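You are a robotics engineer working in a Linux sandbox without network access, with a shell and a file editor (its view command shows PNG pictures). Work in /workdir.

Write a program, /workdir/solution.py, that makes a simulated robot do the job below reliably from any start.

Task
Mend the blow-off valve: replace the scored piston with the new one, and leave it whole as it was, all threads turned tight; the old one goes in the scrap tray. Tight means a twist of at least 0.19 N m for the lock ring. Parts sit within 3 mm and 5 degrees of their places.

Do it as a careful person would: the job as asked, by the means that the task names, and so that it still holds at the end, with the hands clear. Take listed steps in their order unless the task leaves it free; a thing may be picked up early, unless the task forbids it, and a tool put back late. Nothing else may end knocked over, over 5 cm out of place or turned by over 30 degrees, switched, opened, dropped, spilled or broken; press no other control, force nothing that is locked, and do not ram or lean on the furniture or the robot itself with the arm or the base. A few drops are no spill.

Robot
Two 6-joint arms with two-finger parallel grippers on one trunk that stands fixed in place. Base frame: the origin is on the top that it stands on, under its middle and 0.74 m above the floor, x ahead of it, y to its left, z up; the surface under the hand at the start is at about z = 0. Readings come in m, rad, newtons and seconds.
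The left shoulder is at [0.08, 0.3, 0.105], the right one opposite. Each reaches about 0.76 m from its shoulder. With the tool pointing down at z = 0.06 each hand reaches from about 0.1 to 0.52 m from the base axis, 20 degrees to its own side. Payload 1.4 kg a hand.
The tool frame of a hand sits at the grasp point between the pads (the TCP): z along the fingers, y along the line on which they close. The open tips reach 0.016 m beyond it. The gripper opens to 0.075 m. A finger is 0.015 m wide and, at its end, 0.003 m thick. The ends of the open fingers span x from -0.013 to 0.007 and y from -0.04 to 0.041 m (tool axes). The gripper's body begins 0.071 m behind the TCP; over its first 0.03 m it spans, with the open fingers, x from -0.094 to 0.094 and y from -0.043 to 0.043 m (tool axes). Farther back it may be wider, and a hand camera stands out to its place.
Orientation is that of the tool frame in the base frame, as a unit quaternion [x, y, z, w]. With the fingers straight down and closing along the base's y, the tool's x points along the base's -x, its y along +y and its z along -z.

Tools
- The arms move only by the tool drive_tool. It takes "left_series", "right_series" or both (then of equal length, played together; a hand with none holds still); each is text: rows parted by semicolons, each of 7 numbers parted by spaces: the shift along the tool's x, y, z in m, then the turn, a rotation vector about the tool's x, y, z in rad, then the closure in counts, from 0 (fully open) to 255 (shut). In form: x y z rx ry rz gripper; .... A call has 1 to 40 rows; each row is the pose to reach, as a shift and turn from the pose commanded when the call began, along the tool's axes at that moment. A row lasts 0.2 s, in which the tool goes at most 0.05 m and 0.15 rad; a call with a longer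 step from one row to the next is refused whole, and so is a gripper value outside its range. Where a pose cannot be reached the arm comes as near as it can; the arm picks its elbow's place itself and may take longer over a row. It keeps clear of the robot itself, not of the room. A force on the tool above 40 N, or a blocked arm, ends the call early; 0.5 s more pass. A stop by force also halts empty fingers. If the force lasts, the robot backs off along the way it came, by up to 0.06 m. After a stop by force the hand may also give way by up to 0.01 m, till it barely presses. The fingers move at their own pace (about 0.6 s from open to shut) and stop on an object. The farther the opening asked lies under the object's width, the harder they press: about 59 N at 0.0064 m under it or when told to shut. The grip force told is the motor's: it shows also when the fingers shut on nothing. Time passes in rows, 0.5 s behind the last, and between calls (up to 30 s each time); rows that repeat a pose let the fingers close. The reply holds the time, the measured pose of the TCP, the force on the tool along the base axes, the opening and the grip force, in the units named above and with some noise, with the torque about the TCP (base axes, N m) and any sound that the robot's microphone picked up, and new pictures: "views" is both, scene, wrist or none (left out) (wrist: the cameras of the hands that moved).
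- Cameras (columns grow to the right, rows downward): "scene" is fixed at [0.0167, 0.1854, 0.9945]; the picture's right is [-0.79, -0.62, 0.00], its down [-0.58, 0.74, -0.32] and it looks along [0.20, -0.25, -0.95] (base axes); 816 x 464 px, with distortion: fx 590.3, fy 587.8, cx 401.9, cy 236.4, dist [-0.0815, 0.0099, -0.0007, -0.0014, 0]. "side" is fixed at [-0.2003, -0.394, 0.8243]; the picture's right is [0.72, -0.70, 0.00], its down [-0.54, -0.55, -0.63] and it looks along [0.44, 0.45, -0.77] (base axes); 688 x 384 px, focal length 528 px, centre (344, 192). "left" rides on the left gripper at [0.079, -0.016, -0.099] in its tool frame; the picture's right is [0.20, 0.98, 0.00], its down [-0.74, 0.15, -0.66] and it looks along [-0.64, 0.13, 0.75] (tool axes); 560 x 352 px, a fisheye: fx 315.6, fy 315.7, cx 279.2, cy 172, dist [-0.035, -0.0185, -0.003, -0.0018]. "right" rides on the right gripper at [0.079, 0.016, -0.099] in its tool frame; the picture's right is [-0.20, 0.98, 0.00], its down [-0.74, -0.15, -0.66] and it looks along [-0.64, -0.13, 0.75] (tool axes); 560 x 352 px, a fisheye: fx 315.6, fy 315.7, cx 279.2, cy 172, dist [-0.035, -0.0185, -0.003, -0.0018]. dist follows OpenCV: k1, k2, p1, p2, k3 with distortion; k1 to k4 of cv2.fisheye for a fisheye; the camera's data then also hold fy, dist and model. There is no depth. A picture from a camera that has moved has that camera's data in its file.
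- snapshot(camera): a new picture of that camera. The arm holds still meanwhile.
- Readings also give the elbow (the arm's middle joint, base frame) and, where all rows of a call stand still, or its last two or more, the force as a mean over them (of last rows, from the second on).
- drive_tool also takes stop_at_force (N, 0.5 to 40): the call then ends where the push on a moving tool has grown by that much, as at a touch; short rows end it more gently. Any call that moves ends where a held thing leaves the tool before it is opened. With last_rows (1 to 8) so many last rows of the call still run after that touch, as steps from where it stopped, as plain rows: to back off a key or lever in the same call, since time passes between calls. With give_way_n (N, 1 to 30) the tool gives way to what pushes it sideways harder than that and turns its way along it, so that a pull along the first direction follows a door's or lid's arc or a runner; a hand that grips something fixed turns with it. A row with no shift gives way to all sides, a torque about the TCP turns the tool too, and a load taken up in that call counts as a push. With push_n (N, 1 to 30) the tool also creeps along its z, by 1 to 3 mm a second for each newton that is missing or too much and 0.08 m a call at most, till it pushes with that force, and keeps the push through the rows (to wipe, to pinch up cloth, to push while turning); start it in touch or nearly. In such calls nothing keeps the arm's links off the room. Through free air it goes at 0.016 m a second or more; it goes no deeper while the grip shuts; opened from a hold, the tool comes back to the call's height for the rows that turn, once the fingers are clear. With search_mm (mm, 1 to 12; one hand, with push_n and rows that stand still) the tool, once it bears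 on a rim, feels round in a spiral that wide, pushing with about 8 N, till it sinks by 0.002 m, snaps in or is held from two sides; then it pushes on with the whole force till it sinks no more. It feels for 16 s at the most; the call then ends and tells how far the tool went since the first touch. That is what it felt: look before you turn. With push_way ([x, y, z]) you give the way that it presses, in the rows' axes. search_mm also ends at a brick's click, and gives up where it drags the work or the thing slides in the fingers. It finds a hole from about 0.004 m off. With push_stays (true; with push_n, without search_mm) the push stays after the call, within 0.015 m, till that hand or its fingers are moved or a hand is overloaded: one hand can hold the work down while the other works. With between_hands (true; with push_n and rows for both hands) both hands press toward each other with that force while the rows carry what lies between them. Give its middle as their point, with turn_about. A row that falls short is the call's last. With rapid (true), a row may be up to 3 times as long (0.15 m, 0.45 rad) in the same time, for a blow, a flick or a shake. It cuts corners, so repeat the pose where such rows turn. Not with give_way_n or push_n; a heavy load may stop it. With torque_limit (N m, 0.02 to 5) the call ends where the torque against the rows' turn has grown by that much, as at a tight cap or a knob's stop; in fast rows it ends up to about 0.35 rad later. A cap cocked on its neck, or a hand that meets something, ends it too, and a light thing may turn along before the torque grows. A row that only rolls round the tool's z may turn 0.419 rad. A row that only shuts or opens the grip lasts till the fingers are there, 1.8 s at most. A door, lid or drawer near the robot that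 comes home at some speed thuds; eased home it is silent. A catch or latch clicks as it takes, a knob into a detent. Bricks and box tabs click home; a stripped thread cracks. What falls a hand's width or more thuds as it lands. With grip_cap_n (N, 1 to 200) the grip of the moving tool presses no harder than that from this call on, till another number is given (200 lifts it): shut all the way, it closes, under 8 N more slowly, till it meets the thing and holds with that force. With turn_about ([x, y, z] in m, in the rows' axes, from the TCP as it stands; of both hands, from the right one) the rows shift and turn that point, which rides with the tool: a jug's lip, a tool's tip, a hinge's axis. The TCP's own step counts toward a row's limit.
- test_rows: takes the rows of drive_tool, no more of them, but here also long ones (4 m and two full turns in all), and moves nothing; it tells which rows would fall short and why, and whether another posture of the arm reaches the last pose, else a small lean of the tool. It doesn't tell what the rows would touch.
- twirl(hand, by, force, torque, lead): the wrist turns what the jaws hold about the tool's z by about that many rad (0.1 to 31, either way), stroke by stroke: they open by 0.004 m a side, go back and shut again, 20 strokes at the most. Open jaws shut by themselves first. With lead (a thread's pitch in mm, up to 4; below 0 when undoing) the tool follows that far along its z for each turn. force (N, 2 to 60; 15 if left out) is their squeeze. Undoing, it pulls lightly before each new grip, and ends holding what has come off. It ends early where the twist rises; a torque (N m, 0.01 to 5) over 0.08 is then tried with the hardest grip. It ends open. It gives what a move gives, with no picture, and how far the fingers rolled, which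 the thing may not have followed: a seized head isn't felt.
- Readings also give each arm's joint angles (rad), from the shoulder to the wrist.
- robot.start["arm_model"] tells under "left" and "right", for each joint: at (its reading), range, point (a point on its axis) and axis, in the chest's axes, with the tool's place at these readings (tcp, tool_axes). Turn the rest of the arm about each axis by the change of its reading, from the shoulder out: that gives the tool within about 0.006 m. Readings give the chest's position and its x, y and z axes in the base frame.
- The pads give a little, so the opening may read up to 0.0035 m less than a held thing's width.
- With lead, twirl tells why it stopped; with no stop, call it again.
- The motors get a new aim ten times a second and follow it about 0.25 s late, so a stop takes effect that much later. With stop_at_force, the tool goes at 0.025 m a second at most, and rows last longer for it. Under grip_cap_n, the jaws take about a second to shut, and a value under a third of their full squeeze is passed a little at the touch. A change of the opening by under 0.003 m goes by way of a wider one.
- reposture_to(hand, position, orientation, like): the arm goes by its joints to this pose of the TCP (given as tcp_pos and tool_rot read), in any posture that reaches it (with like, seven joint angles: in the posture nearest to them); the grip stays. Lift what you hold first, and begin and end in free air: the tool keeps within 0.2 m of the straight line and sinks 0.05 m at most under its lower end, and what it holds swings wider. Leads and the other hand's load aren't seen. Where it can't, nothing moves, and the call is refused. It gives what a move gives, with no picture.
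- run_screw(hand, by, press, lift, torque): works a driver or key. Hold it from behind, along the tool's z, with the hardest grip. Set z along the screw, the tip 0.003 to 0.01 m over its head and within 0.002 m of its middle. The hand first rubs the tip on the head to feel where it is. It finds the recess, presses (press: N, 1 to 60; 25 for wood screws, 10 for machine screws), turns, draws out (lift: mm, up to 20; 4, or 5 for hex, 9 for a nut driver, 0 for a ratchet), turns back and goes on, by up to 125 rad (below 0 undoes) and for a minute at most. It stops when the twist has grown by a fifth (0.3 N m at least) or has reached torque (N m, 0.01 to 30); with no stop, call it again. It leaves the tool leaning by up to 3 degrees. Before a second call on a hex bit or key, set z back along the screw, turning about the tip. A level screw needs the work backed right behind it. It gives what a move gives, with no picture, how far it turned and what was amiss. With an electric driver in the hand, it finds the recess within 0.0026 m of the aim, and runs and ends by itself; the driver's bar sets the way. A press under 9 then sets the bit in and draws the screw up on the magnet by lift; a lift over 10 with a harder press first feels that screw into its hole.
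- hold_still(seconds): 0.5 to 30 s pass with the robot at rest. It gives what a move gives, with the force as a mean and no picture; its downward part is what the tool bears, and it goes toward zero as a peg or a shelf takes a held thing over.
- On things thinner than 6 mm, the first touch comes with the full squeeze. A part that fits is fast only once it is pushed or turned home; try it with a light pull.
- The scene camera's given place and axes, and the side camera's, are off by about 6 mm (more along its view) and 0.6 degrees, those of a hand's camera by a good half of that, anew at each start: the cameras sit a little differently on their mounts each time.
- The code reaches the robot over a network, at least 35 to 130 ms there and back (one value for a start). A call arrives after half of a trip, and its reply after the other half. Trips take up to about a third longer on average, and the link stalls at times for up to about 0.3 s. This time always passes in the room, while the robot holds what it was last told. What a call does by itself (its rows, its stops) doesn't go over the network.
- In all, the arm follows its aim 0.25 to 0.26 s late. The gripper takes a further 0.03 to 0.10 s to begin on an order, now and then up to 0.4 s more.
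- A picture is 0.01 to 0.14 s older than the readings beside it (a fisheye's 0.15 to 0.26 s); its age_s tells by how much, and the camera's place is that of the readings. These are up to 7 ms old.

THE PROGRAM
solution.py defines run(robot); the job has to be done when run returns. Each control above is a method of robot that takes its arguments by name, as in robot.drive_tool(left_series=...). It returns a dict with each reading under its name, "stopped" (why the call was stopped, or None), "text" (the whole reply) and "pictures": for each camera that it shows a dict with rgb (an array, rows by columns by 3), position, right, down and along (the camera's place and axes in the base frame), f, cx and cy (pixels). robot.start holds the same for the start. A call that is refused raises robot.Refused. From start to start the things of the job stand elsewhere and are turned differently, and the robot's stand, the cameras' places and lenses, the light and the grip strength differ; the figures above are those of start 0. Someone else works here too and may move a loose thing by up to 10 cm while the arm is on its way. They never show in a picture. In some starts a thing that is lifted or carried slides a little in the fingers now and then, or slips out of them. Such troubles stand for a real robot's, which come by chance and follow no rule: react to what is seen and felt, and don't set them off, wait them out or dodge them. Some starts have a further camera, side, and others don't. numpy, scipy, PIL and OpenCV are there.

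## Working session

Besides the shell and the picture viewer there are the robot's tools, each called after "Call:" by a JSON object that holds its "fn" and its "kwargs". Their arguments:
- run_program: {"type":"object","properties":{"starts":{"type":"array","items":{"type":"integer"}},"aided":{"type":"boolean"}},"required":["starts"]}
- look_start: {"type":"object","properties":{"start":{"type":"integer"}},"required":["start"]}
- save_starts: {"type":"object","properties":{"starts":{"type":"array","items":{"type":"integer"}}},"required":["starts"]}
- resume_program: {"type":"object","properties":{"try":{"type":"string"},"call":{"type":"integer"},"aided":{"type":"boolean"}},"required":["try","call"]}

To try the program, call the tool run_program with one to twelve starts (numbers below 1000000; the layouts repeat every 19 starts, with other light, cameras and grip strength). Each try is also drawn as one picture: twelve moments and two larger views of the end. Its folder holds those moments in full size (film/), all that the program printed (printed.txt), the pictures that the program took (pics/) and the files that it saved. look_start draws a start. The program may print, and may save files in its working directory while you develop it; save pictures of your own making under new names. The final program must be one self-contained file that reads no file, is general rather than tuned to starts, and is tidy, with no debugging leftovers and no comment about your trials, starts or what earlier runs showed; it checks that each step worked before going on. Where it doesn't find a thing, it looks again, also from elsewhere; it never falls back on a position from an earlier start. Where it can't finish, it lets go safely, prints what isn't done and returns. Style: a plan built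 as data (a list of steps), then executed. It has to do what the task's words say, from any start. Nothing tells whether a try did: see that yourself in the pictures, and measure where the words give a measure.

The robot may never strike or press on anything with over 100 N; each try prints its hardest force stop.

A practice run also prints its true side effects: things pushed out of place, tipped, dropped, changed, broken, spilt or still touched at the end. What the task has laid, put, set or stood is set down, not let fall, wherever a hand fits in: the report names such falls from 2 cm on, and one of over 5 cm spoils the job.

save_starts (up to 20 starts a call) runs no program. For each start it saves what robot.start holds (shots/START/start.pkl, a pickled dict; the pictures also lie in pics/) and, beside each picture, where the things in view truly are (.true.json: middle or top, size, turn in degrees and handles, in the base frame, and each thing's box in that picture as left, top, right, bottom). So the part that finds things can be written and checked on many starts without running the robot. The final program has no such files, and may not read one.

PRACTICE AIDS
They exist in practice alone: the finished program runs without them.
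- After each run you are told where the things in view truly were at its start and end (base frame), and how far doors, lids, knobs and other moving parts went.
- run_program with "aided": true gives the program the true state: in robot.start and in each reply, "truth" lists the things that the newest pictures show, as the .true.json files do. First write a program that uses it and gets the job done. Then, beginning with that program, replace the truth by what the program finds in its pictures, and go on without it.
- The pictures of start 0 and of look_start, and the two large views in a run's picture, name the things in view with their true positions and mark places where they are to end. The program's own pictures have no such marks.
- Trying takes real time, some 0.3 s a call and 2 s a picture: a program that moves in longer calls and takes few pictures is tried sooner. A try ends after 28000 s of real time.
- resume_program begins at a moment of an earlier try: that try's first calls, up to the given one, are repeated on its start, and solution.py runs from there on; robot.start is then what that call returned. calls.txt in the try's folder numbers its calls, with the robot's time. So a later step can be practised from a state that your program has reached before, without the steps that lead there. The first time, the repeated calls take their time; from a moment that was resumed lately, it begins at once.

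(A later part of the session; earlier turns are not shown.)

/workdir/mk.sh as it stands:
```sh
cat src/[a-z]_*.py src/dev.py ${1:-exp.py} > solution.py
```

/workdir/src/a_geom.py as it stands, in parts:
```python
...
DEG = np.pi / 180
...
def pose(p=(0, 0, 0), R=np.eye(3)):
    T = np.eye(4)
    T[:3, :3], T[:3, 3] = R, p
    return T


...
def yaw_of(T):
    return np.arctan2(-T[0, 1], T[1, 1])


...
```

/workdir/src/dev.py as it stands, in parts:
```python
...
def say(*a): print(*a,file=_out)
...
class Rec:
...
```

```bash
cd /workdir && cat src/a_geom.py src/b_shapes.py
```

```text
import copy

import cv2
import numpy as np
from scipy.spatial.transform import Rotation

MM = 0.001
DEG = np.pi / 180
UP = np.array([0.0, 0.0, 1.0])
inv = np.linalg.inv
norm = np.linalg.norm


class Trouble(Exception):
    """A step did not work and cannot be made to."""


# ---------------------------------------------------------------- poses (4 x 4 matrices)

def pose(p=(0, 0, 0), R=np.eye(3)):
    T = np.eye(4)
    T[:3, :3], T[:3, 3] = R, p
    return T


def turn(vector):
    return cv2.Rodrigues(np.asarray(vector, float))[0]


def carry(T, points):
    return np.asarray(points) @ T[:3, :3].T + T[:3, 3]


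def nudge(T, step):
    """T shifted by step[:3] and turned about its own origin by step[3:]."""
    return pose(T[:3, 3] + step[:3], turn(step[3:]) @ T[:3, :3])


def gap(A, B):
    """The nudge that takes B to A."""
    return np.r_[A[:3, 3] - B[:3, 3], Rotation.from_matrix(A[:3, :3] @ B[:3, :3].T).as_rotvec()]


def shifted(T, shift):
    return pose(T[:3, 3] + shift, T[:3, :3])


def at_height(T, z):
    return pose([T[0, 3], T[1, 3], z], T[:3, :3])


def heading(yaw):
    return np.array([np.cos(yaw), np.sin(yaw), 0.0])


def downward(p, yaw, lean=0.0):
    """Fingers down at p, the hand camera looking along yaw; lean swings the tips that way."""
    return pose(p, turn(yaw * UP) @ turn([0, -lean, 0]) @ np.diag([-1.0, 1.0, -1.0]))


def yaw_of(T):
    return np.arctan2(-T[0, 1], T[1, 1])


def tilt_of(T):
    return np.arccos(np.clip(T[2, 2], -1, 1))


def wrap(angle):
    return (angle + np.pi) % (2 * np.pi) - np.pi


# ---------------------------------------------------------------- pictures

class View:
    """A picture with its camera; `hidden` marks the pixels that the fingers cover."""

    def __init__(self, data):
        axes = np.array([data["right"], data["down"], data["along"]], float).T
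        self.T = pose(data["position"], Rotation.from_matrix(axes).as_matrix())
        self.focal = np.array([data["f"], data.get("fy", data["f"])], float)
        self.centre = np.array([data["cx"], data["cy"]], float)
        self.fisheye = data.get("model") == "fisheye"
        self.k = np.array(data.get("dist", [0] * 5), float)
        self.rgb = np.asarray(data["rgb"])
        self.image = cv2.GaussianBlur(self.rgb.astype(np.float32), (0, 0), 0.7)
        self.size = np.array(self.rgb.shape[1::-1])
        self.hidden = np.zeros(self.rgb.shape[:2], bool)

    @property
    def eye(self):
        return self.T[:3, 3]

    def placed(self, T):
        view = copy.copy(self)
        view.T = T
        return view

    def _bend(self, t):
        k, s = self.k, t * t
        return 1 + s * (k[0] + s * (k[1] + s * (k[2] + s * k[3])))

    def _warp(self, m):
        k, x, y = self.k, m[..., 0], m[..., 1]
        s = np.minimum(x * x + y * y, 1.5)
        g = s * (k[0] + s * (k[1] + s * k[4]))
        return np.stack([x * g + 2 * k[2] * x * y + k[3] * (s + 2 * x * x),
                         y * g + 2 * k[3] * x * y + k[2] * (s + 2 * y * y)], -1)

    def project(self, points):
        q = (np.asarray(points, float) - self.eye) @ self.T[:3, :3]
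        if self.fisheye:
            r = np.hypot(q[..., 0], q[..., 1]) + 1e-12
            t = np.minimum(np.arctan2(r, q[..., 2]), 1.4)
            m = q[..., :2] * (t * self._bend(t) / r)[..., None]
        else:
            m = q[..., :2] / q[..., 2:]
            m = m + self._warp(m)
        return m * self.focal + self.centre

    def rays(self, pixels):
        m = (np.asarray(pixels, float) - self.centre) / self.focal
        if self.fisheye:
            t = d = norm(m, axis=-1, keepdims=True) + 1e-12
            for _ in range(12):
                t = np.minimum(d / self._bend(t), 1.4)
            q = np.concatenate([m * np.sin(t) / d, np.cos(t)], -1)
        else:
            n = m
            for _ in range(8):
                n = m - self._warp(n)
            q = np.concatenate([n, np.ones_like(n[..., :1])], -1)
        return q / norm(q, axis=-1, keepdims=True) @ self.T[:3, :3].T

    def on_level(self, pixels, z):
        rays = self.rays(pixels)
        return self.eye + rays * (z - self.eye[2]) / rays[..., 2:]

    def shows(self, points, margin=5):
        uv = np.round(self.project(points)).astype(int)
        inside = ((uv >= margin) & (uv < self.size - margin)).all(-1)
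        uv = np.clip(uv, 0, self.size - 1)
        return inside & ~self.hidden[uv[..., 1], uv[..., 0]]

    def sample(self, image, pixels):
        q = np.asarray(pixels, np.float32)
        return cv2.remap(image, q[..., 0], q[..., 1], cv2.INTER_CUBIC, borderMode=cv2.BORDER_REPLICATE)


# ---------------------------------------------------------------- solids, by their visible edges

class Slab:
    """A flat box round the z axis (mm)."""

    def __init__(self, half_x, half_y, low, high, count, levels):
        self.half = np.array([half_x, half_y]) * MM
        self.low, self.high = low * MM, high * MM
        self.count, self.levels = count, np.array(levels) * MM

    def holds(self, P):
        return ((abs(P[..., :2]) < self.half - 0.3 * MM).all(-1)
                & (P[..., 2] < self.high - 0.3 * MM) & (P[..., 2] > self.low - MM))

    def edges(self, eye):
        corners = np.array([[1, 1], [-1, 1], [-1, -1], [1, -1]]) * self.half
        for z in self.levels:
            for a, b in zip(corners, np.roll(corners, -1, 0)):
                yield line(np.r_[a, z], np.r_[b, z], self.count, 0.04)


class Turned:
    """A solid of revolution (mm). Outline rows, bottom up: radius, height, edge points on that
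    circle. `bore` is the radius of a hole through it, `marks` are further visible circles."""

    def __init__(self, outline, bore=0.0, marks=(), at=(0, 0), flank=8):
        self.outline = np.array(outline, float) * [MM, MM, 1]
        self.circles = np.array([*outline, *marks], float) * [MM, MM, 1]
        self.bore, self.at, self.flank = bore * MM, np.r_[at, 0] * MM, flank

    def holds(self, P):
        P = P - self.at
        r, play = np.hypot(P[..., 0], P[..., 1]), 0.2 * MM
        heights = self.outline[:, 1] + 1e-7 * np.arange(len(self.outline))
        wall = np.minimum(*(np.interp(P[..., 2] + d, heights, self.outline[:, 0], 0, 0) for d in (play, -play)))
        return (r < wall - play) & (r >= self.bore + play * (self.bore > 0))

    def edges(self, eye):
        eye = eye - self.at
        facing, away = np.arctan2(eye[1], eye[0]), max(np.hypot(eye[0], eye[1]), 1e-6)
        for r, z, count in self.circles:
            if count:
                a = facing + np.arange(count) * 2 * np.pi / count
                yield (np.c_[r * np.cos(a), r * np.sin(a), 0 * a + z] + self.at,
                       np.c_[-np.sin(a), np.cos(a), 0 * a])
        for (r0, z0, _), (r1, z1, _) in zip(self.outline, self.outline[1:]):
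            if self.flank and z1 - z0 > 4.5 * MM:
                side = np.arccos(np.clip((r0 + (r1 - r0) * (eye[2] - z0) / (z1 - z0)) / away, -1, 1))
                for u in heading(facing + side), heading(facing - side):
                    yield line(self.at + r0 * u + z0 * UP, self.at + r1 * u + z1 * UP, self.flank, 0.12)


class Horn:
    """The valve's outlet, on either side of it: it only hides other edges."""

    def holds(self, P):
        return (abs(abs(P[..., 0]) - 38 * MM) < 15 * MM) & (np.hypot(P[..., 1], P[..., 2] - 32 * MM) < 17 * MM)

    def edges(self, eye):
        return []


def line(a, b, count, inset):
    t = np.linspace(inset, 1 - inset, count)[:, None]
    return a + (b - a) * t, np.tile((b - a) / norm(b - a), (count, 1))


SIGHT_STEPS = np.r_[np.arange(0.8, 16, 0.8), np.arange(16, 150, 3)] * MM


def all_edges(view, shape, T):
    found = [edge for solid in shape for edge in solid.edges(carry(inv(T), view.eye))]
    return carry(T, np.vstack([e[0] for e in found])), np.vstack([e[1] for e in found]) @ T[:3, :3].T


def in_sight(view, points, bodies):
    toward = view.eye - points
    toward /= norm(toward, axis=1, keepdims=True)
    lines = points[:, None] + toward[:, None] * SIGHT_STEPS[:, None]
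    free = np.ones(len(points), bool)
    for shape, T in bodies:
        local = carry(inv(T), lines)
        for solid in shape:
            free &= ~solid.holds(local).any(1)
    return free


def visible_edges(view, shape, T, others=()):
    P, D = all_edges(view, shape, T)
    keep = view.shows(P) & in_sight(view, P, [(shape, T), *others])
    return P[keep], D[keep]


# ---------------------------------------------------------------- fitting edges to a picture

def edge_normals(view, P, D):
    uv = view.project(P)
    along = view.project(P + 1e-4 * D) - uv
    along /= norm(along, axis=1, keepdims=True) + 1e-12
    return uv, np.c_[-along[:, 1], along[:, 0]]


def edge_candidates(view, uv, normals, reach):
    """Offsets along each normal, and how clear an edge lies there (0 to 1)."""
    s = np.arange(-reach - 1, reach + 1.01, 0.5)
    across = uv[:, None] + normals[:, None] * s[:, None]
    along = np.c_[normals[:, 1], -normals[:, 0]][:, None]
    profile = sum(view.sample(view.image, across + k * along) for k in (-1, 0, 1)) / 3
    slope = norm(profile[:, 2:] - profile[:, :-2], axis=2)
    a, b, c = slope[:, :-2], slope[:, 1:-1], slope[:, 2:]
    peak = (b > a) & (b >= c)
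    offsets = s[2:-2] + 0.25 * peak * (a - c) / np.minimum(a - 2 * b + c, -1e-6)
    contrast = b / (profile[:, 2:-2].mean(2) + 25)
    return offsets, peak * np.clip((contrast - 0.04) / 0.16, 0, 1)


def nearest_edges(offsets, clarity, expected, blur):
    weights = clarity * np.exp(-0.5 * ((offsets - expected[:, None]) / blur) ** 2)
    total = weights.sum(1)
    return (weights * offsets).sum(1) / (total + 1e-9), total / (total + 0.15)


def edge_jacobian(view, P, uv, normals, origin):
    g = np.stack([((view.project(P + 1e-5 * e) - uv) * normals).sum(1) / 1e-5 for e in np.eye(3)], 1)
    return np.c_[g, np.cross(P - origin, g)]


def fit_edges(view, edges_at, start, expected, spread, blurs=(4, 2.5, 1.5, 0.9, 0.7)):
    """Refines the pose `start` of a thing that is expected at `expected`, give or take `spread`.
    Returns the pose, the share of its edges that the picture bears out, and the information."""
    T, prior = start, np.diag(np.asarray(spread, float) ** -2)
    for blur in blurs:
        P, D = edges_at(T)
        if len(P) < 12:
            return T, 0.0, np.zeros((6, 6))
        uv, normals = edge_normals(view, P, D)
        offsets, clarity = edge_candidates(view, uv, normals, np.ceil(2.5 * blur))
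        J = edge_jacobian(view, P, uv, normals, T[:3, 3])
        step, pull = np.zeros(6), prior @ gap(expected, T)
        for _ in range(4):
            target, support = nearest_edges(offsets, clarity, J @ step, blur)
            weighted = J.T * support / (1.5 * blur) ** 2
            step = np.linalg.solve(weighted @ J + prior, weighted @ target + pull)
        T = nudge(T, step)
    return T, support.mean(), weighted @ J


def search_edges(view, P, D, reach, turns=(0,), zooms=(1,)):
    """The rigid motion that slides edges over the picture to where they match it best."""
    image = cv2.GaussianBlur(view.rgb.astype(np.float32), (0, 0), 1.3)
    level = 8 * (image.mean(2, keepdims=True) + 25)
    gx, gy = cv2.Sobel(image, -1, 1, 0) / level, cv2.Sobel(image, -1, 0, 1) / level
    xx, xy, yy = (gx * gx).sum(2), (gx * gy).sum(2), (gy * gy).sum(2)
    maps, rim, blank = [], 40, 0.15
    for a in np.arange(12) * np.pi / 12:
        c, s = np.cos(a), np.sin(a)
        square = np.clip(xx * c * c + 2 * xy * c * s + yy * s * s, 0, xx + yy)
        match = np.clip((np.sqrt(square) - 1.5 * np.sqrt(xx + yy - square)) / 0.1, 0, 1)
        match[view.hidden] = blank
        maps.append(np.pad(match, reach + rim, constant_values=blank))
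    middle = P.mean(0)
    ray = middle - view.eye
    best = (-1.0,)
    for angle in turns:
        R = turn(angle * ray / norm(ray))
        for zoom in zooms:
            M = pose(view.eye + ray / zoom - R @ middle, R)
            uv, normals = edge_normals(view, carry(M, P), D @ R.T)
            kinds = np.round(np.arctan2(normals[:, 1], normals[:, 0]) * 12 / np.pi).astype(int) % 12
            uv = np.clip(np.round(uv).astype(int) + rim, 0, view.size + 2 * rim - 1)
            votes = sum(maps[k][v:v + 2 * reach + 1:2, u:u + 2 * reach + 1:2] for (u, v), k in zip(uv, kinds))
            row, column = np.unravel_index(votes.argmax(), votes.shape)
            if votes[row, column] > best[0]:
                best = votes[row, column], M, 2 * np.array([column, row]) - reach
    _, M, slide = best
    uv = view.project(middle)
    R = turn(np.cross(view.rays(uv), view.rays(uv + slide)))
    return pose(view.eye - R @ view.eye, R) @ M


def fit_shape(view, shape, expected, spread, others=(), reach=0, turns=(0,), zooms=(1,), start=None, **options):
    start = expected if start is None else start
    if reach:
        P, D = all_edges(view, shape, start)
        keep = in_sight(view, P, [(shape, start), *others])
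        if keep.sum() >= 12:
            start = search_edges(view, P[keep], D[keep], reach, turns, zooms) @ start
    return fit_edges(view, lambda T: visible_edges(view, shape, T, others), start, expected, spread, **options)
```

```bash
cd /workdir && cat src/c_parts.py src/c_spot.py ov.py; ls runs; ls runs/011_start1 | head -50
```

```text
# ---------------------------------------------------------------- the valve and its parts (mm)

BODY = [Slab(49.6, 64.6, 1, 9.6, 36, (9.6, 1)), Slab(24.3, 40.4, 9.6, 15.7, 18, (15.7,)), Horn(),
        *(Turned([(3.75, 9.6, 0), (3.75, 11.9, 8)], at=(41 * a, 56 * b), flank=0) for a in (1, -1) for b in (1, -1)),
        Turned([(22.3, 15.7, 30), (22.3, 49.4, 0)]),
        Turned([(22.5, 49.4, 30), (22.8, 61.5, 40)], bore=19.2, marks=[(19.2, 61.5, 40)])]
WHOLE = BODY + [Turned([(28.5, 52.5, 40), (28.5, 71.2, 40)]),
                Turned([(18.5, 71, 0), (18.5, 104.6, 36), (15, 108, 30), (3, 108, 0), (3, 119, 0)])]
TRAY = [Slab(65, 50, 29.9, 30, 30, (30,))]
TRAY_FLOOR = 0.004
PITCH = 0.0015


class Part:
    """A loose part, its origin in the middle of its underside. It is gripped `grip` above that,
    where it is `width` wide. On the valve it sits at height `home`, and on its way there it is
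    lined up at each of the heights `gates`, the first of which is clear of the valve."""

    def __init__(self, name, tint, shape, width, grip, squeeze, home, gates, fill=0.6):
        self.name, self.tint, self.shape, self.squeeze, self.fill = name, tint, shape, squeeze, fill
        self.width, self.grip, self.home, self.gates = width * MM, grip * MM, home * MM, np.array(gates) * MM
        self.outline = np.vstack([solid.outline[:, :2] for solid in shape])
        self.radius, self.height = self.outline.max(0)


PISTON = [Turned([(15.8, 0.5, 40), (15.8, 25.7, 40), (8, 25.8, 0), (8, 28.5, 0), (5.8, 28.6, 0), (5.8, 53.5, 16)], flank=10)]
RING = Part("lock ring", "dark",
            [Turned([(28.7, 0.5, 48), (28.7, 18.8, 48)], bore=23, marks=[(23, 0.5, 36)]),
             Turned([(28.7, 15, 0), (28.7, 18.8, 0)], bore=19.2, marks=[(19.2, 18.8, 36)])],
            57, 19, 25, 52, (124, 97), fill=0.5)
DOME = Part("dome", "grey",
            [Turned([(18.5, 0, 0), (18.5, 6, 0), (22.7, 6, 0), (22.7, 9.2, 40), (18.4, 9.2, 30), (18.5, 48.7, 36),
                     (15, 52, 30), (3, 52, 0), (3, 63, 0)])],
            36.5, 33, 20, 56, (105, 66), fill=0.2)
SEAT = Part("spring seat", "red", [Turned([(8, 0, 0), (8, 3, 0), (13.7, 3.1, 40), (13.7, 14.5, 40)])],
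            27.3, 19.5, 15, 85, (92,))
SPRING = Part("spring", "yellow", [Turned([(12.2, 1, 40), (12.2, 32, 40)], bore=8.7, marks=[(8.7, 32, 30)], flank=12)],
              24.4, 28, 15, 56, (89, 63), fill=0.45)
OLD_PISTON = Part("scored piston", "dark", PISTON, 11.3, 49, 25, 30, (67, 60))
NEW_PISTON = Part("new piston", "yellow", PISTON, 11.3, 49, 25, 30, (67, 60))


# ---------------------------------------------------------------- finding things by colour and outline

MAT = np.array([0.37, 0.50, 0.39], np.float32)


def tints(view):
    """Masks by colour, once the light has been evened out on the green mat."""
    image = cv2.GaussianBlur(view.rgb.astype(np.float32) / 255, (0, 0), 0.9)
    hue, sat, value = cv2.split(cv2.cvtColor(image, cv2.COLOR_RGB2HSV))
    green = (abs(hue - 125) < 50) & (sat > 0.13) & (sat < 0.6) & (value > 0.2)
    if green.mean() > 0.02:
        hue, sat, value = cv2.split(cv2.cvtColor(image * MAT / np.median(image[green], 0), cv2.COLOR_RGB2HSV))
    masks = {"mat": (abs(hue - 128) < 35) & (sat > 0.15) & (sat < 0.5) & (value > 0.2),
             "red": (abs(hue - 180) > 162) & (sat > 0.5) & (value > 0.13),
             "yellow": (abs(hue - 47) < 24) & (sat > 0.5) & (value > 0.13),
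             "grey": (sat < 0.15) & (value > 0.3),
             "white": (sat < 0.25) & (value > 0.68)}
    masks["dark"] = (value < 0.27) & ~masks["mat"] & ~masks["red"] & ~(masks["yellow"] & (value > 0.2))
    masks["metal"] = ~(masks["mat"] | masks["red"] | masks["yellow"])
    return {name: mask & ~view.hidden for name, mask in masks.items()}


def disc(radius):
    return cv2.getStructuringElement(cv2.MORPH_ELLIPSE, (2 * int(radius) + 1,) * 2)


def patches(view, mask, level, close, thin):
    """The mask as seen from above on a level, with gaps closed and thin things dropped: the
    outline of each patch (m), largest first."""
    cell, corner = 0.002, np.array([-0.1, -0.65])
    x, y = np.meshgrid(np.arange(450) * cell + corner[0], np.arange(650) * cell + corner[1])
    uv = view.project(np.dstack([x, y, 0 * x + level])).astype(np.float32)
    plan = cv2.remap(mask.astype(np.uint8), uv[..., 0], uv[..., 1], cv2.INTER_NEAREST)
    plan = cv2.morphologyEx(plan, cv2.MORPH_CLOSE, disc(close / cell))
    plan = cv2.morphologyEx(plan, cv2.MORPH_OPEN, np.ones((int(thin / cell) + 1,) * 2, np.uint8))
    outlines = sorted(cv2.findContours(plan, cv2.RETR_EXTERNAL, cv2.CHAIN_APPROX_NONE)[0], key=cv2.contourArea)
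    return [(outline[:, 0] * cell + corner).astype(np.float32) for outline in outlines[::-1]]


def oblong(outline):
    """The rectangle round an outline: its pose, with x along the long side, and its two sides."""
    (x, y), sides, angle = cv2.minAreaRect(outline)
    return pose([x, y, 0], turn((angle + 90 * (sides[1] > sides[0])) * DEG * UP)), max(sides), min(sides)


def find_valve(view):
    fits = []
    for outline in patches(view, tints(view)["metal"], 0.01, 0.006, 0.05):
        T, length, breadth = oblong(outline)
        if 0.1 < length < 0.2 and 0.075 < breadth < 0.16 and T[0, 3] > 0.11:
            fits += [fit_shape(view, WHOLE, T @ pose(R=turn(yaw * UP)), [0.02, 0.02, 1e-4, 1e-4, 1e-4, 0.1],
                               reach=12, blurs=(1.5, 1, 0.7, 0.6))
                     for yaw in np.arange(-2, 3) * 0.12 + np.pi / 2]
    return max([(None, 0.5), *fits], key=lambda fit: fit[1])[0]


def find_tray(view):
    for outline in patches(view, tints(view)["red"], 0.028, 0.006, 0.04):
        T, length, breadth = oblong(outline)
        if 0.115 < length < 0.165 and 0.085 < breadth < 0.135:
            return fit_shape(view, TRAY, T, [0.01, 0.01, 1e-4, 1e-4, 1e-4, 0.05], blurs=(2.5, 1.5, 1))[0]
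    return None


def find_leaflet(view):
    """The ends of the leaflet's lower edge."""
    for outline in patches(view, tints(view)["white"], 0, 0.008, 0.006):
        if cv2.contourArea(outline) > 0.015 and 0.22 < outline[:, 0].min() < 0.6:
            corners = cv2.approxPolyDP(cv2.convexHull(outline), 0.01, True)[:, 0]
            sides = [(a, b) for a, b in zip(corners, np.roll(corners, -1, 0)) if abs(a[1] - b[1]) > 0.2 and a[0] + b[0] < 1.3]
            if sides:
                return sorted(min(sides, key=lambda side: side[0][0] + side[1][0]), key=lambda end: end[1])
    return None


def silhouette(view, part, T):
    mask = np.zeros(view.hidden.shape, np.uint8)
    a = np.arange(16) * np.pi / 8
    circles = [view.project(carry(T, np.c_[r * np.cos(a), r * np.sin(a), 0 * a + z])) for r, z in part.outline]
    for pair in zip(circles, circles[1:]):
        cv2.fillConvexPoly(mask, cv2.convexHull(np.round(16 * np.vstack(pair)).astype(np.int32)), 1, shift=4)
    return mask


def coloured(view, mask, part, T):
    """The share of the part's outline that has its colour, and the share of a seam round it."""
    inside = silhouette(view, part, T)
    seam = cv2.dilate(inside, disc(5)) > cv2.dilate(inside, disc(2))
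    inside, seam = (inside > 0) & ~view.hidden, seam & ~view.hidden
    return mask[inside].sum() / max(inside.sum(), 30), mask[seam].sum() / max(seam.sum(), 30)


ON_TABLE = np.array([0.01, 0.01, 0.002, 0.015, 0.015, 1e-3])


def find_part(view, part, near, within, others=()):
    """The pose of a part that stands on the table, no farther than `within` from `near`."""
    mask = tints(view)[part.tint]
    count, _, stats, middles = cv2.connectedComponentsWithStats(
        cv2.morphologyEx(mask.astype(np.uint8), cv2.MORPH_OPEN, np.ones((3, 3), np.uint8)))
    guesses = [pose(near)]
    for area, middle in zip(stats[1:, 4], middles[1:]):
        if view.rays(middle)[2] < -0.3:
            T = at_height(pose(view.on_level(middle, part.height * (0.8 if part is DOME else 0.45))), 0)
            if norm(T[:2, 3] - near[:2]) < within + part.radius and 0.12 < area / (silhouette(view, part, T).sum() + 1) < 1.8:
                guesses.append(T)
    fits = [(0.5, None)]
    for guess in guesses:
        scale = view.focal[0] / norm(guess[:3, 3] - view.eye)
        T, support, _ = fit_shape(view, part.shape, guess, ON_TABLE, others, reach=int(scale * part.radius * 0.7) + 2,
                                  blurs=(2.5, 1.5, 0.9, 0.7) if view.fisheye else (1.2, 0.7))
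        share, seam = coloured(view, mask, part, T)
        if share > part.fill and seam < 0.4 and norm(T[:2, 3] - near[:2]) < within:
            fits.append((support, T))
            if support > 0.62 and guess is guesses[0]:
                break
    return max(fits, key=lambda fit: fit[0])[1]


"offline helpers on top of src"
import glob,pickle,os,sys
for f in sorted(glob.glob('/workdir/src/[a-z]_*.py')): exec(compile(open(f).read(),f,'exec'))
np.set_printoptions(precision=2,suppress=True,linewidth=200)
def lv(p):
    f=sorted(glob.glob(p if p.startswith('/') or p.startswith('runs') else 'runs/'+p))[0]
    v=View.__new__(View);v.__dict__.update(pickle.load(open(f,'rb')));v.image=cv2.GaussianBlur(v.rgb.astype(np.float32),(0,0),0.7);v.name=os.path.basename(f)[:-4];return v
def crop(v,centre=None,half=90,size=450,draws=(),gain=1.0,gamma=1.0):
    c=np.array([280,176.]) if centre is None else (v.project(centre) if len(centre)==3 else np.array(centre,float))
    s=size/2/half;sg=-1 if v.fisheye else 1
    M=np.array([[sg*s,0,size/2-sg*s*c[0]],[0,sg*s,size/2-sg*s*c[1]]])
    im=cv2.warpAffine(v.rgb[...,::-1].copy(),M,(size,size),flags=cv2.INTER_CUBIC)
    im=np.clip(255*(im/255.*gain)**gamma,0,255).astype(np.uint8)
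    for P,col in draws:
        if len(P)==0: continue
        uv=(v.project(P) if np.shape(P)[1]==3 else np.array(P))@M[:,:2].T+M[:,2]
        for u in uv: cv2.circle(im,(int(u[0]*16),int(u[1]*16)),16,col,-1,cv2.LINE_AA,4)
    cv2.putText(im,getattr(v,'name',''),(3,14),0,0.5,(0,255,255),1)
    return im
def tile(ims,cols,out='v/m.png'):
    ims=list(ims)
    while len(ims)%cols: ims.append(ims[0]*0)
    cv2.imwrite(out,np.vstack([np.hstack(ims[i:i+cols]) for i in range(0,len(ims),cols)]))
def full(v,scale=1,draws=()):
    im=cv2.resize(v.rgb[...,::-1].copy(),None,fx=scale,fy=scale,interpolation=cv2.INTER_CUBIC)
    for P,col in draws:
        if len(P)==0: continue
        for u in ((v.project(P) if np.shape(P)[1]==3 else np.array(P))+.5)*scale-.5: cv2.circle(im,(int(u[0]*16),int(u[1]*16)),14,col,-1,cv2.LINE_AA,4)
    if v.fisheye: im=im[::-1,::-1].copy()
    cv2.putText(im,getattr(v,'name',''),(3,14),0,0.5,(0,255,255),1)
    return im
import types
def state(p):
    sys.modules.setdefault('<run_path>',types.ModuleType('<run_path>')).__dict__.update(globals())
    return pickle.load(open(sorted(glob.glob('runs/'+p))[0],'rb'))
def dims(make,p0,obs,sig=1.5,blurs=(3,2,1.3,.9,.7,.7),spread=None,fixed=()):
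    "make(p)->shape; obs=[(view,T,others,spread)]; fits p (mm) with each pose free within its spread"
    names=list(p0);p=np.array([p0[k] for k in names],float);pp=p.copy();Ts=[o[1] for o in obs];n=len(p)
    sg=np.array([1e-3 if k in fixed else sig for k in names])
    for blur in blurs:
        N=n+6*len(obs);A=np.zeros((N,N));b=np.zeros(N);A[:n,:n]=np.diag(sg**-2);b[:n]=(pp-p)/sg**2;sups=[]
        for i,(v,T0,others,spr) in enumerate(obs):
            T=Ts[i];mk=lambda q:make(**dict(zip(names,q)))
            sh=mk(p);P,D=all_edges(v,sh,T);keep=v.shows(P)&in_sight(v,P,[(sh,T),*others]);P,D=P[keep],D[keep]
            uv,nm=edge_normals(v,P,D);off,cl=edge_candidates(v,uv,nm,np.ceil(2.5*blur))
            t,s=nearest_edges(off,cl,np.zeros(len(P)),blur);sups.append(s.mean())
            J=np.zeros((len(P),N));J[:,n+6*i:n+6*i+6]=edge_jacobian(v,P,uv,nm,T[:3,3])
            for k in range(n):
                q=p.copy();q[k]+=.01;J[:,k]=((v.project(all_edges(v,mk(q),T)[0][keep])-uv)*nm).sum(1)/.01
            W=J.T*s/(1.5*blur)**2;A+=W@J;b+=W@t
            pr=np.asarray(spr,float)**-2;sl=slice(n+6*i,n+6*i+6);A[sl,sl]+=np.diag(pr);b[sl]+=pr*gap(T0,T)
        x=np.linalg.solve(A,b);p=p+x[:n];Ts=[nudge(T,x[n+6*i:n+6*i+6]) for i,T in enumerate(Ts)]
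    sd=np.sqrt(np.diag(np.linalg.inv(A)))[:n]
    print({k:'%.2f±%.2f'%(a,s) for k,a,s in zip(names,p,sd)},np.array(sups))
    return make(**dict(zip(names,p))),Ts
import json
def shot(n,cam='scene'):
    st=pickle.load(open(f'shots/{n}/start.pkl','rb'))
    if cam not in st['pictures']: return None,None
    v=View(st['pictures'][cam]);v.name=f'{n}{cam}'
    t=json.load(open(glob.glob(f'shots/{n}/pics/*{cam}.true.json')[0]));return v,t
002_start0
003_start14
003_start6
004_start6
005_start0
006_start0
007_start0
008_start0
009_start0
010_start0
010_start11
010_start16
010_start5
011_start0
011_start1
011_start10
011_start13
011_start3
011_start7
011_start8
011_start9
calls.txt
film
film.png
log.pkl
out.txt
pics
printed.txt
solution.py
state_0.pkl
state_109.pkl
state_127.pkl
state_145.pkl
state_162.pkl
state_195.pkl
state_223.pkl
state_245.pkl
state_271.pkl
state_281.pkl
state_300.pkl
state_359.pkl
state_5.pkl
state_83.pkl
state_91.pkl
views
```

```bash
cd /workdir && for s in 1 7 8; do echo "=== $s"; sed -n '/== 13/,$p' runs/011_start$s/out.txt | grep -v "^ *fit\|kept" | cut -c1-230 | tail -42; done
```

```text
=== 1
#322 23 t570 l [-0.1 -0.2 77.2] tilt [ 0.2 -0.1] roll 80 F [0.5, -1.8, 1.2] Tz -0.04 w 74.9 0.1
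#323 6 t571 l [-1.   0.4 73.8] tilt [0.  0.3] roll 80 F [-0.7, 2.0, -0.7] Tz 0.0 w 74.9 0.0
-- grip lock ring
#325 1 {'grip_cap_n': 25} t574 l [ 0.9  0.3 75.6] tilt [-0.1 -0.2] roll 80 F [-2.9, 1.6, -0.4] Tz 0.02 w 56.8 21.1
#326 31 {'torque_limit': 0.3} t580 l [-0.3 -0.6 75.7] tilt [-0.5 -0.7] roll -80 F [-0.6, -2.1, 3.2] Tz 0.08 w 56.8 21.1 part [ 0.3 -0.4 55.5]
      truth lock ring [165  80  64] y26 t0
-- release
#328 1 t582 l [-1.7 -0.  73.8] tilt [-0.4 -0.1] roll -80 F [0.8, -0.8, 1.9] Tz 0.04 w 74.6 0.0 part [-1.5 -0.1 53.8]
#329 23 t587 l [-0.4  0.6 76. ] tilt [0.1 0. ] roll 80 F [-2.4, 4.4, -2.5] Tz -0.1 w 74.6 0.1
#330 6 t589 l [-0.2  0.7 73. ] tilt [0.1 0. ] roll 80 F [-0.3, 0.8, -1.0] Tz -0.01 w 74.6 0.1
-- grip lock ring
#332 1 {'grip_cap_n': 25} t591 l [ 1.7  0.  75. ] tilt [-0.3 -0.3] roll 80 F [0.6, -0.9, 1.2] Tz 0.02 w 56.4 21.2
#333 30 {'torque_limit': 0.3} t598 l [-1.5 -1.7 75.7] tilt [-0.8 -0.3] roll -79 F [-0.2, -1.3, 1.7] Tz 0.09 w 56.4 21.9 part [-0.6 -0.9 55.3]
      truth lock ring [165  80  64] y-133 t0
-- release
#335 1 t599 l [-2.   1.  71.3] tilt [0.  0.5] roll -79 F [0.4, 1.4, -0.6] Tz -0.03 w 75.0 0.0 part [-0.6  1.7 51. ]
#336 23 t604 l [ 1.8 -0.7 76. ] tilt [-0.2 -0.2] roll 80 F [0.9, -3.6, 1.6] Tz -0.02 w 75.0 0.0
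#337 6 t606 l [ 1.3 -0.1 74.1] tilt [-0.1 -0.2] roll 80 F [1.3, -1.3, 0.9] Tz 0.04 w 75.0 0.0
#339 6 t608 l [ 0.2  0.8 73.3] tilt [ 0.2 -0.2] roll 80 F [0.9, -3.6, 1.6] Tz 0.09 w 75.0 0.0
-- grip lock ring
#341 1 {'grip_cap_n': 25} t611 l [-0.2  0.5 73.3] tilt [-0.1 -0.5] roll 80 F [0.0, -0.8, 0.4] Tz 0.01 w 56.5 20.8
#342 31 {'torque_limit': 0.3} t619 l [-2.  -1.2 73.5] tilt [-0.4 -0.1] roll -79 F [0.8, -2.0, 4.6] Tz 0.09 w 56.5 20.9 part [-2.3 -1.3 54.2]
      truth lock ring [165  80  63] y68 t0
-- release
#344 1 t620 l [-1.5 -1.  72. ] tilt [-0.1 -0.1] roll -79 F [1.2, -2.5, 2.8] Tz 0.07 w 75.0 0.0 part [-1.1 -1.  53.4]
#345 23 t625 l [-0.6 -1.8 74.6] tilt [-0.2  0.3] roll 80 F [-3.6, 1.4, -1.3] Tz -0.06 w 75.0 0.1
#346 6 t627 l [-0.9 -1.1 71.8] tilt [-0.1  0. ] roll 80 F [-0.2, -1.1, 0.1] Tz 0.0 w 75.0 0.1
#348 6 t629 l [ 0.9 -0.5 72.6] tilt [-0.1  0.1] roll 80 F [0.5, -0.9, 0.2] Tz -0.02 w 75.0 0.0
-- grip lock ring
#350 1 {'grip_cap_n': 25} t632 l [-0.4  0.3 73. ] tilt [-0.2 -0.1] roll 80 F [-0.6, 0.6, 0.9] Tz -0.06 w 56.5 21.2
#351 30 {'torque_limit': 0.3} t638 l [-1.4 -0.7 73.4] tilt [-0.1 -0.5] roll -79 F [-0.3, -1.1, 3.7] Tz 0.03 w 56.5 20.5 part [-1.7 -1.1 53.8]
      truth lock ring [165  80  62] y-90 t0
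-- release
#353 1 t640 l [-1.4  2.5 69.3] tilt [-0.   0.3] roll -80 F [0.5, -0.6, 1.1] Tz 0.05 w 75.0 0.0 part [-1.4  2.3 49.3]
#354 23 t645 l [-0.7 -0.  74.2] tilt [0.1 0. ] roll 80 F [2.7, -4.1, 1.2] Tz -0.13 w 75.0 0.0
#355 6 t647 l [-0.   0.5 71.2] tilt [0.  0.1] roll 80 F [0.9, -0.5, 2.1] Tz 0.08 w 75.0 0.0
-- grip lock ring
#357 1 {'grip_cap_n': 25} t649 l [ 0.3 -0.  73. ] tilt [-0.2 -0.2] roll 80 F [1.0, -1.3, -0.3] Tz -0.03 w 56.6 21.7
   # 358 drive_tool STOP stopped in row 28 (left hand): the held thing left the tool; the commanded pose is now the measured one
#358 31 {'torque_limit': 0.3} t655 l [-21.7 -27.9  71. ] tilt [-5.4 -6.5] roll -51 F [-1.0, 2.5, -2.5] Tz -0.04 w 13.4 0.0 part [-23.5 -30.   50.9]
      truth lock ring [165  80  62] y-133 t0
== end real 1305 cpu 36
=== 7
-- grip lock ring
#335 1 {'grip_cap_n': 25} t601 l [-0.5 -0.7 73. ] tilt [-0.3  0.2] roll 80 F [5.3, -2.9, 0.6] Tz 0.11 w 57.1 20.9
#336 30 {'torque_limit': 0.3} t608 l [ 0.1 -0.2 72.3] tilt [0.  0.1] roll -79 F [0.8, -0.8, 1.4] Tz 0.09 w 57.0 26.0 part [-0.3 -1.1 53.7]
      truth lock ring [315 130  63] y67 t0
-- release
#338 1 t610 l [ 0.8  2.4 70.7] tilt [ 0.4 -0.4] roll -80 F [-1.8, 2.8, -1.1] Tz 0.06 w 75.0 0.0 part [ 0.4  0.7 53.4]
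#339 23 t615 l [-0.7 -2.2 74.8] tilt [-0.2 -0.1] roll 80 F [0.7, -1.2, -1.3] Tz -0.01 w 75.0 0.1
#340 6 t617 l [-0.6 -1.1 73. ] tilt [-0.  -0.2] roll 81 F [-1.4, 0.2, -1.1] Tz -0.02 w 75.0 0.1
#342 6 t619 l [ 1.1  0.4 73.3] tilt [ 0.1 -0.1] roll 80 F [-7.1, 2.0, -1.3] Tz 0.09 w 75.0 0.1
-- grip lock ring
#344 1 {'grip_cap_n': 25} t621 l [-0.8 -0.6 73.3] tilt [-0.1  0.2] roll 80 F [0.3, -0.6, -0.1] Tz 0.03 w 57.1 20.6
#345 30 {'torque_limit': 0.3} t629 l [-0.2 -0.5 73.1] tilt [-0.1 -0.3] roll -80 F [1.8, -1.3, 1.9] Tz 0.09 w 57.0 26.0 part [-0.7 -1.4 53.5]
      truth lock ring [315 130  63] y-92 t0
-- release
#347 1 t630 l [ 0.3  1.6 72.6] tilt [ 0.1 -0.4] roll -80 F [0.7, -1.6, 1.3] Tz 0.05 w 75.0 0.1 part [ 0.3  0.4 52.9]
#348 23 t635 l [-0.3 -1.2 73.4] tilt [0.1 0.1] roll 80 F [2.9, -2.9, 0.0] Tz 0.0 w 75.0 0.1
#349 6 t637 l [ 0.4 -0.2 71.3] tilt [0.1 0.1] roll 80 F [-3.2, 1.1, -1.5] Tz 0.1 w 75.0 0.0
#351 6 t639 l [-0.6  0.2 72.4] tilt [ 0.1 -0. ] roll 80 F [-2.0, 0.5, -1.0] Tz 0.06 w 75.0 0.1
-- grip lock ring
#353 1 {'grip_cap_n': 25} t641 l [-1.6 -1.3 72.2] tilt [0.2 0.3] roll 80 F [-0.5, -0.1, 0.8] Tz -0.07 w 57.0 26.4
#354 30 {'torque_limit': 0.3} t650 l [-3.1 -8.  72. ] tilt [-0.6 -2.3] roll -76 F [-0.3, -3.9, 2.2] Tz 0.49 w 55.9 26.0 part [ -4.  -10.5  52.8]
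      truth lock ring [315 130  62] y142 t0
-- release
#356 1 t651 l [-1.1 -5.2 70.7] tilt [ 0.1 -0.8] roll -78 F [1.0, -1.2, 0.5] Tz 0.08 w 74.9 0.1 part [-1.9 -7.1 51.2]
#357 23 t656 l [-0.1 -0.4 73. ] tilt [-0.3  0.2] roll 80 F [0.0, -1.1, -0.6] Tz 0.04 w 74.9 0.0
#358 6 t658 l [-0.5 -0.4 71.1] tilt [-0.3 -0.1] roll 81 F [-1.2, 0.0, -0.6] Tz -0.01 w 74.9 0.1
-- grip lock ring
#360 1 {'grip_cap_n': 25} t661 l [-0.3  0.4 71.8] tilt [-0.1 -0.2] roll 80 F [-1.9, 0.1, 0.2] Tz -0.03 w 56.7 25.9
#361 30 {'torque_limit': 0.3} t669 l [11.  33.  78.6] tilt [3.2 7.3] roll -83 F [6.4, 6.8, 3.2] Tz 0.41 w 33.2 25.7 part [12.  35.4 59.3]
      truth lock ring [315 130  62] y142 t0
-- release
#363 1 t671 l [ 3.9  8.5 71.1] tilt [0.4 0.2] roll -81 F [5.0, -2.5, 1.5] Tz -0.04 w 74.8 0.0 part [ 3.2  9.3 52.2]
#364 23 t676 l [ 0.1 -1.  73.7] tilt [-0.   0.1] roll 80 F [1.7, -1.0, 0.2] Tz -0.01 w 74.8 0.1
#365 6 t678 l [-1.2 -0.3 71.8] tilt [0.2 0.1] roll 80 F [-1.4, 1.2, -0.2] Tz -0.05 w 74.8 0.1
#367 6 t680 l [ 1.  -0.3 71.1] tilt [-0.  -0.2] roll 80 F [-4.4, 1.6, -1.4] Tz -0.01 w 74.8 0.1
#369 6 t682 l [ 1.   0.6 70.7] tilt [0.1 0.1] roll 80 F [0.5, 0.4, -0.7] Tz 0.01 w 74.8 0.1
-- grip lock ring
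#371 1 {'grip_cap_n': 25} t684 l [-0.1  0.2 70.5] tilt [-0.2  0.6] roll 80 F [-6.5, 2.3, -0.7] Tz 0.07 w 56.6 25.9
   # 372 drive_tool STOP stopped in row 4 (left hand): the torque grew by the amount asked; the commanded pose is now the measured one
#372 30 {'torque_limit': 0.3} t686 l [ 3.4  2.6 70.8] tilt [0.4 0.6] roll 71 F [2.1, -0.2, 0.2] Tz -0.07 w 56.4 24.6 part [ 3.4  2.7 52.4]
      truth lock ring [315 130  62] y142 t0
== end real 1362 cpu 36
=== 8
== 13 screw_on lock ring real 902 cpu 24
#274 17 {'torque_limit': 0.3} t472 l [-0.7 -1.3 75.9] tilt [-0.8 -0.5] roll -79 F [1.0, -0.9, 1.3] Tz 0.07 w 56.4 22.1 part [-0.7 -1.6 58. ]
      truth lock ring [265  80  66] y151 t0
-- release
#276 1 t474 l [-0.   0.8 74.2] tilt [-0.1 -0.8] roll -80 F [1.1, -0.6, 1.1] Tz 0.02 w 75.0 0.1 part [-0.   0.2 56.7]
#277 23 t479 l [-0.4 -1.  78.7] tilt [-0.2 -0. ] roll 80 F [1.0, -0.4, 0.9] Tz -0.01 w 75.0 0.1
#278 6 t481 l [-0.2 -1.4 76.6] tilt [-0.1 -0.1] roll 80 F [-1.9, 3.3, -2.5] Tz -0.09 w 75.0 0.0
#280 6 t483 l [ 0.   0.7 76.4] tilt [-0.2  0. ] roll 80 F [-0.9, 0.7, -1.1] Tz 0.01 w 75.0 0.1
-- grip lock ring
#282 1 {'grip_cap_n': 25} t485 l [-0.8  0.5 76.8] tilt [ 0.1 -0.3] roll 80 F [-0.7, 0.3, 0.0] Tz 0.0 w 56.7 23.9
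#283 30 {'torque_limit': 0.3} t492 l [-1.4 -0.8 77.3] tilt [ 0.2 -0.4] roll -79 F [3.3, -2.6, 3.7] Tz 0.05 w 56.4 23.5 part [-1.6 -1.3 57.1]
      truth lock ring [265  80  66] y-8 t0
-- release
#285 1 t493 l [ 0.5  1.4 75.4] tilt [-0.2  0. ] roll -80 F [0.9, 0.2, 0.7] Tz 0.08 w 74.4 0.0 part [ 0.9  2.  55.5]
#286 23 t498 l [ 0.3 -0.1 76.1] tilt [-0.   0.1] roll 80 F [0.5, -0.8, -1.0] Tz -0.01 w 74.4 0.0
#287 6 t500 l [-0.1 -0.4 74.1] tilt [-0.   0.1] roll 80 F [-3.9, 4.3, -2.6] Tz -0.04 w 74.4 0.1
#289 6 t502 l [ 0.2 -0.3 75.7] tilt [ 0.4 -0.1] roll 80 F [-4.4, 3.1, -1.9] Tz 0.07 w 74.4 0.0
-- grip lock ring
#291 1 {'grip_cap_n': 25} t504 l [-0.4  0.7 75.6] tilt [ 0.4 -0.1] roll 80 F [-1.1, 1.1, -0.3] Tz 0.09 w 56.7 23.2
#292 30 {'torque_limit': 0.3} t511 l [-0.3  0.1 75.9] tilt [-0.2 -0.6] roll -79 F [1.2, -1.9, 2.7] Tz 0.08 w 56.7 22.5 part [-0.2 -0.  56.3]
      truth lock ring [265  80  65] y-168 t0
-- release
#294 1 t512 l [-1.1  0.9 73.8] tilt [-0.6  0.1] roll -79 F [-1.1, 0.5, 0.8] Tz 0.12 w 74.7 0.0 part [-0.9  1.3 55.1]
#295 23 t517 l [-0.2  0.3 76.1] tilt [-0.3  0.1] roll 80 F [0.4, -0.7, -0.5] Tz -0.04 w 74.7 0.0
#296 6 t519 l [ 0.6  0.7 74.8] tilt [-0.1 -0.3] roll 80 F [-0.3, -0.6, -0.1] Tz -0.02 w 74.7 0.0
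-- grip lock ring
#298 1 {'grip_cap_n': 25} t521 l [ 0.1  1.1 74.6] tilt [-0.  -0.2] roll 80 F [-0.5, 0.4, -0.3] Tz -0.02 w 56.7 23.8
#299 30 {'torque_limit': 0.3} t529 l [-1.5 -1.  75.1] tilt [-0.2 -0.3] roll -79 F [-0.6, -1.1, 4.0] Tz 0.06 w 57.0 23.5 part [-1.2 -0.6 55.8]
      truth lock ring [265  80  64] y34 t0
-- release
#301 1 t530 l [-1.5  0.8 73.1] tilt [-0.3  0.1] roll -80 F [0.5, -0.5, 1.0] Tz 0.05 w 75.0 0.0 part [-0.6  2.  55.2]
#302 23 t535 l [-0.5  0.3 74.8] tilt [-0.3  0.3] roll 80 F [1.2, -2.2, -0.5] Tz 0.0 w 75.0 0.0
#303 6 t537 l [-1.   0.1 73.4] tilt [0.2 0.2] roll 80 F [-3.8, 3.7, -2.2] Tz -0.01 w 75.0 0.0
-- grip lock ring
#305 1 {'grip_cap_n': 25} t539 l [-0.6  0.6 73.7] tilt [0.1 0.2] roll 80 F [-3.8, 2.2, -0.1] Tz -0.05 w 57.0 23.8
   # 306 drive_tool STOP stopped in row 23 (left hand): the torque grew by the amount asked; the commanded pose is now the measured one
#306 31 {'torque_limit': 0.3} t545 l [-0.2  1.2 74. ] tilt [-0.4  0.3] roll -37 F [-3.0, 3.3, -0.2] Tz -0.04 w 57.0 24.5 part [-0.4  1.1 54.9]
      truth lock ring [265  80  64] y-83 t0
== end real 1058 cpu 28
```

```bash
cd /workdir && cat > t1.py <<'E'
import pickle,sys,numpy as np
def load(r):
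    f=open(f'runs/{r}/log.pkl','rb');st=pickle.load(f);L=[]
    while True:
        try: L.append(pickle.load(f))
        except EOFError: break
    return st,L
if __name__=='__main__':
  for s in (1,7,8,9,13):
    st,L=load(f'011_start{s}')
    print(s,[t for t in st['truth'] if 'ring' in t['name'] and 'spring' not in t['name']])
  st,L=load('011_start7')
  for n,name,kw,r,p in L[352:362]:
    print(n,name,[ (t['centre'],t['yaw']) for t in r.get('truth',[]) if t['name']=='lock ring'])
  print(L[353][3]['text'])
E
python3 t1.py; cat runs/011_start7/printed.txt | tail -30; grep kept runs/011_start7/out.txt | tr '\n' ' '
```

```text
1 [{'name': 'lock ring', 'centre': [0.165, 0.08, 0.062], 'size': [0.058, 0.058, 0.02], 'yaw': -90.0, 'tilt': 0, 'foot_top_z': [0.052, 0.072]}]
7 [{'name': 'lock ring', 'centre': [0.315, 0.13, 0.062], 'size': [0.058, 0.058, 0.02], 'yaw': -90.0, 'tilt': 0, 'foot_top_z': [0.052, 0.072]}]
8 [{'name': 'lock ring', 'centre': [0.265, 0.08, 0.062], 'size': [0.058, 0.058, 0.02], 'yaw': -90.0, 'tilt': 0, 'foot_top_z': [0.052, 0.072]}]
9 [{'name': 'lock ring', 'centre': [0.315, -0.07, 0.062], 'size': [0.058, 0.058, 0.02], 'yaw': -90.0, 'tilt': 0, 'foot_top_z': [0.052, 0.072]}]
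13 [{'name': 'lock ring', 'centre': [0.215, 0.08, 0.062], 'size': [0.058, 0.058, 0.02], 'yaw': -90.0, 'tilt': 0, 'foot_top_z': [0.052, 0.072]}]
353 drive_tool [([0.315, 0.13, 0.063], -92.0)]
354 drive_tool [([0.315, 0.13, 0.062], 142.0)]
355 snapshot [([0.315, 0.13, 0.062], 142.0)]
356 drive_tool [([0.315, 0.13, 0.062], 142.0)]
357 drive_tool [([0.315, 0.13, 0.062], 142.0)]
358 drive_tool [([0.315, 0.13, 0.062], 142.0)]
359 snapshot [([0.315, 0.13, 0.062], 142.0)]
360 drive_tool [([0.315, 0.13, 0.062], 142.0)]
361 drive_tool [([0.315, 0.13, 0.062], 142.0)]
362 snapshot [([0.315, 0.13, 0.062], 142.0)]
time_s: 649.8
left_tcp_pos: [0.3125, 0.1274, 0.0697]
left_tool_rot: [0.821, 0.571, -0.02, -0.001]
left_wrist_force: [-0.3, -3.9, 2.2]
left_ft_torque: [0.08, 0.16, 0.49]
left_width: 0.0559
left_finger_force: 26.0
left_joint angles: [0.714, 0.209, 0.0, 1.808, 1.134, 1.532, -1.211]
left_elbow: [0.1171, 0.2512, 0.363]
right_tcp_pos: [0.1466, -0.5231, 0.1543]
right_tool_rot: [0.566, 0.825, -0.001, -0.001]
right_wrist_force: [-0.2, 0.9, -0.1]
right_ft_torque: [-0.03, 0.0, 0.03]
right_width: 0.075
right_finger_force: 0.1
right_joint angles: [-1.201, 0.047, 0.0, 1.662, 1.433, 1.573, 0.002]
right_elbow: [0.0719, -0.3301, 0.3689]
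left joints allow a turn about the tool's z of: [0.698, -3.491]
chest position: [-0.0, 0.0001, 0.105]
chest axes: [[1.0, 0.0, 0.0], [0.0, 1.0, 0.0], [0.0, 0.0, 1.0]]
kept 0  kept 5  kept 74  kept 82  kept 102  kept 119  kept 139  kept 157  kept 184  kept 209  kept 230  kept 260  kept 270  kept 293  kept 373  
```

```bash
cd /workdir && cat > exp.py <<'E'
@guarded
def run(robot):
    r=Rec(robot);s=[robot.start]
    def rep(x,tag):
        s[0]=x
        ring=[t for t in x['truth'] if t['name']=='lock ring'][0]
        T=pose(x['left_tcp_pos'],Rotation.from_quat(x['left_tool_rot']).as_matrix())
        say(tag,'yaw %.1f'%(yaw_of(T)/DEG),'ring',ring['yaw'],ring['centre'][2],'Tz',x['left_ft_torque'][2],'F',x['left_wrist_force'],'p',T[:3,3]*1e3,'w',x['left_width'],x['left_finger_force'],'q6',x['left_joint angles'][-1])
    def go(a,n=1,tag='',**k):
        x=r.drive_tool(left_series=';'.join('0 0 0 0 0 %.4f 255'%(a*DEG*min(i+1,n)/n) for i in range(n+2)),**k);rep(x,tag+' %+d'%a)
    rep(s[0],'start')
    go(80,14)
    for i in range(14): go(5)
    for i in range(14): go(-4)
    say('grip 40');go(0,4,grip_cap_n=40)
    for i in range(16): go(4)
    for i in range(14): go(-4)
    say('grip max');go(0,4,grip_cap_n=200)
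    for i in range(18): go(4)
    for i in range(16): go(-4)
E
sh mk.sh
```

```text
(no output)
```

Call:
{"fn": "resume_program", "kwargs": {"try": "011_start7", "call": 353, "aided": true}}

```text
start 7: the program ran to its end; ended at 758 s after 95 calls; force stops 0; side effects: bv ring is still touched; picture: runs/012_start7/film.png
truly, at the start (base frame, m): new piston middle [0.408, 0.214, 0.027], turned -144.0 degrees; valve dome middle [0.315, 0.13, 0.088], turned -90.0 degrees; lock ring middle [0.315, 0.13, 0.062], turned -90.0 degrees; scrap top [0.3, -0.06, 0.004], turned -90.0 degrees; leaflet middle [0.585, 0.181, 0.133], turned -94.0 degrees; scrap tray middle [0.3, -0.06, 0.015], turned -90.0 degrees; aerosol can middle [0.73, -0.43, 0.098], turned -76.0 degrees
truly, at the end (base frame, m): new piston middle [0.315, 0.13, 0.057], turned -164.0 degrees; valve dome middle [0.315, 0.13, 0.088], turned 48.0 degrees; lock ring middle [0.315, 0.13, 0.062], turned 158.0 degrees; scored piston middle [0.3, -0.059, 0.031], turned -27.0 degrees; scrap top [0.3, -0.06, 0.004], turned -90.0 degrees; scrap tray middle [0.3, -0.06, 0.015], turned -90.0 degrees; leaflet middle [0.585, 0.181, 0.133], turned -94.0 degrees
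```

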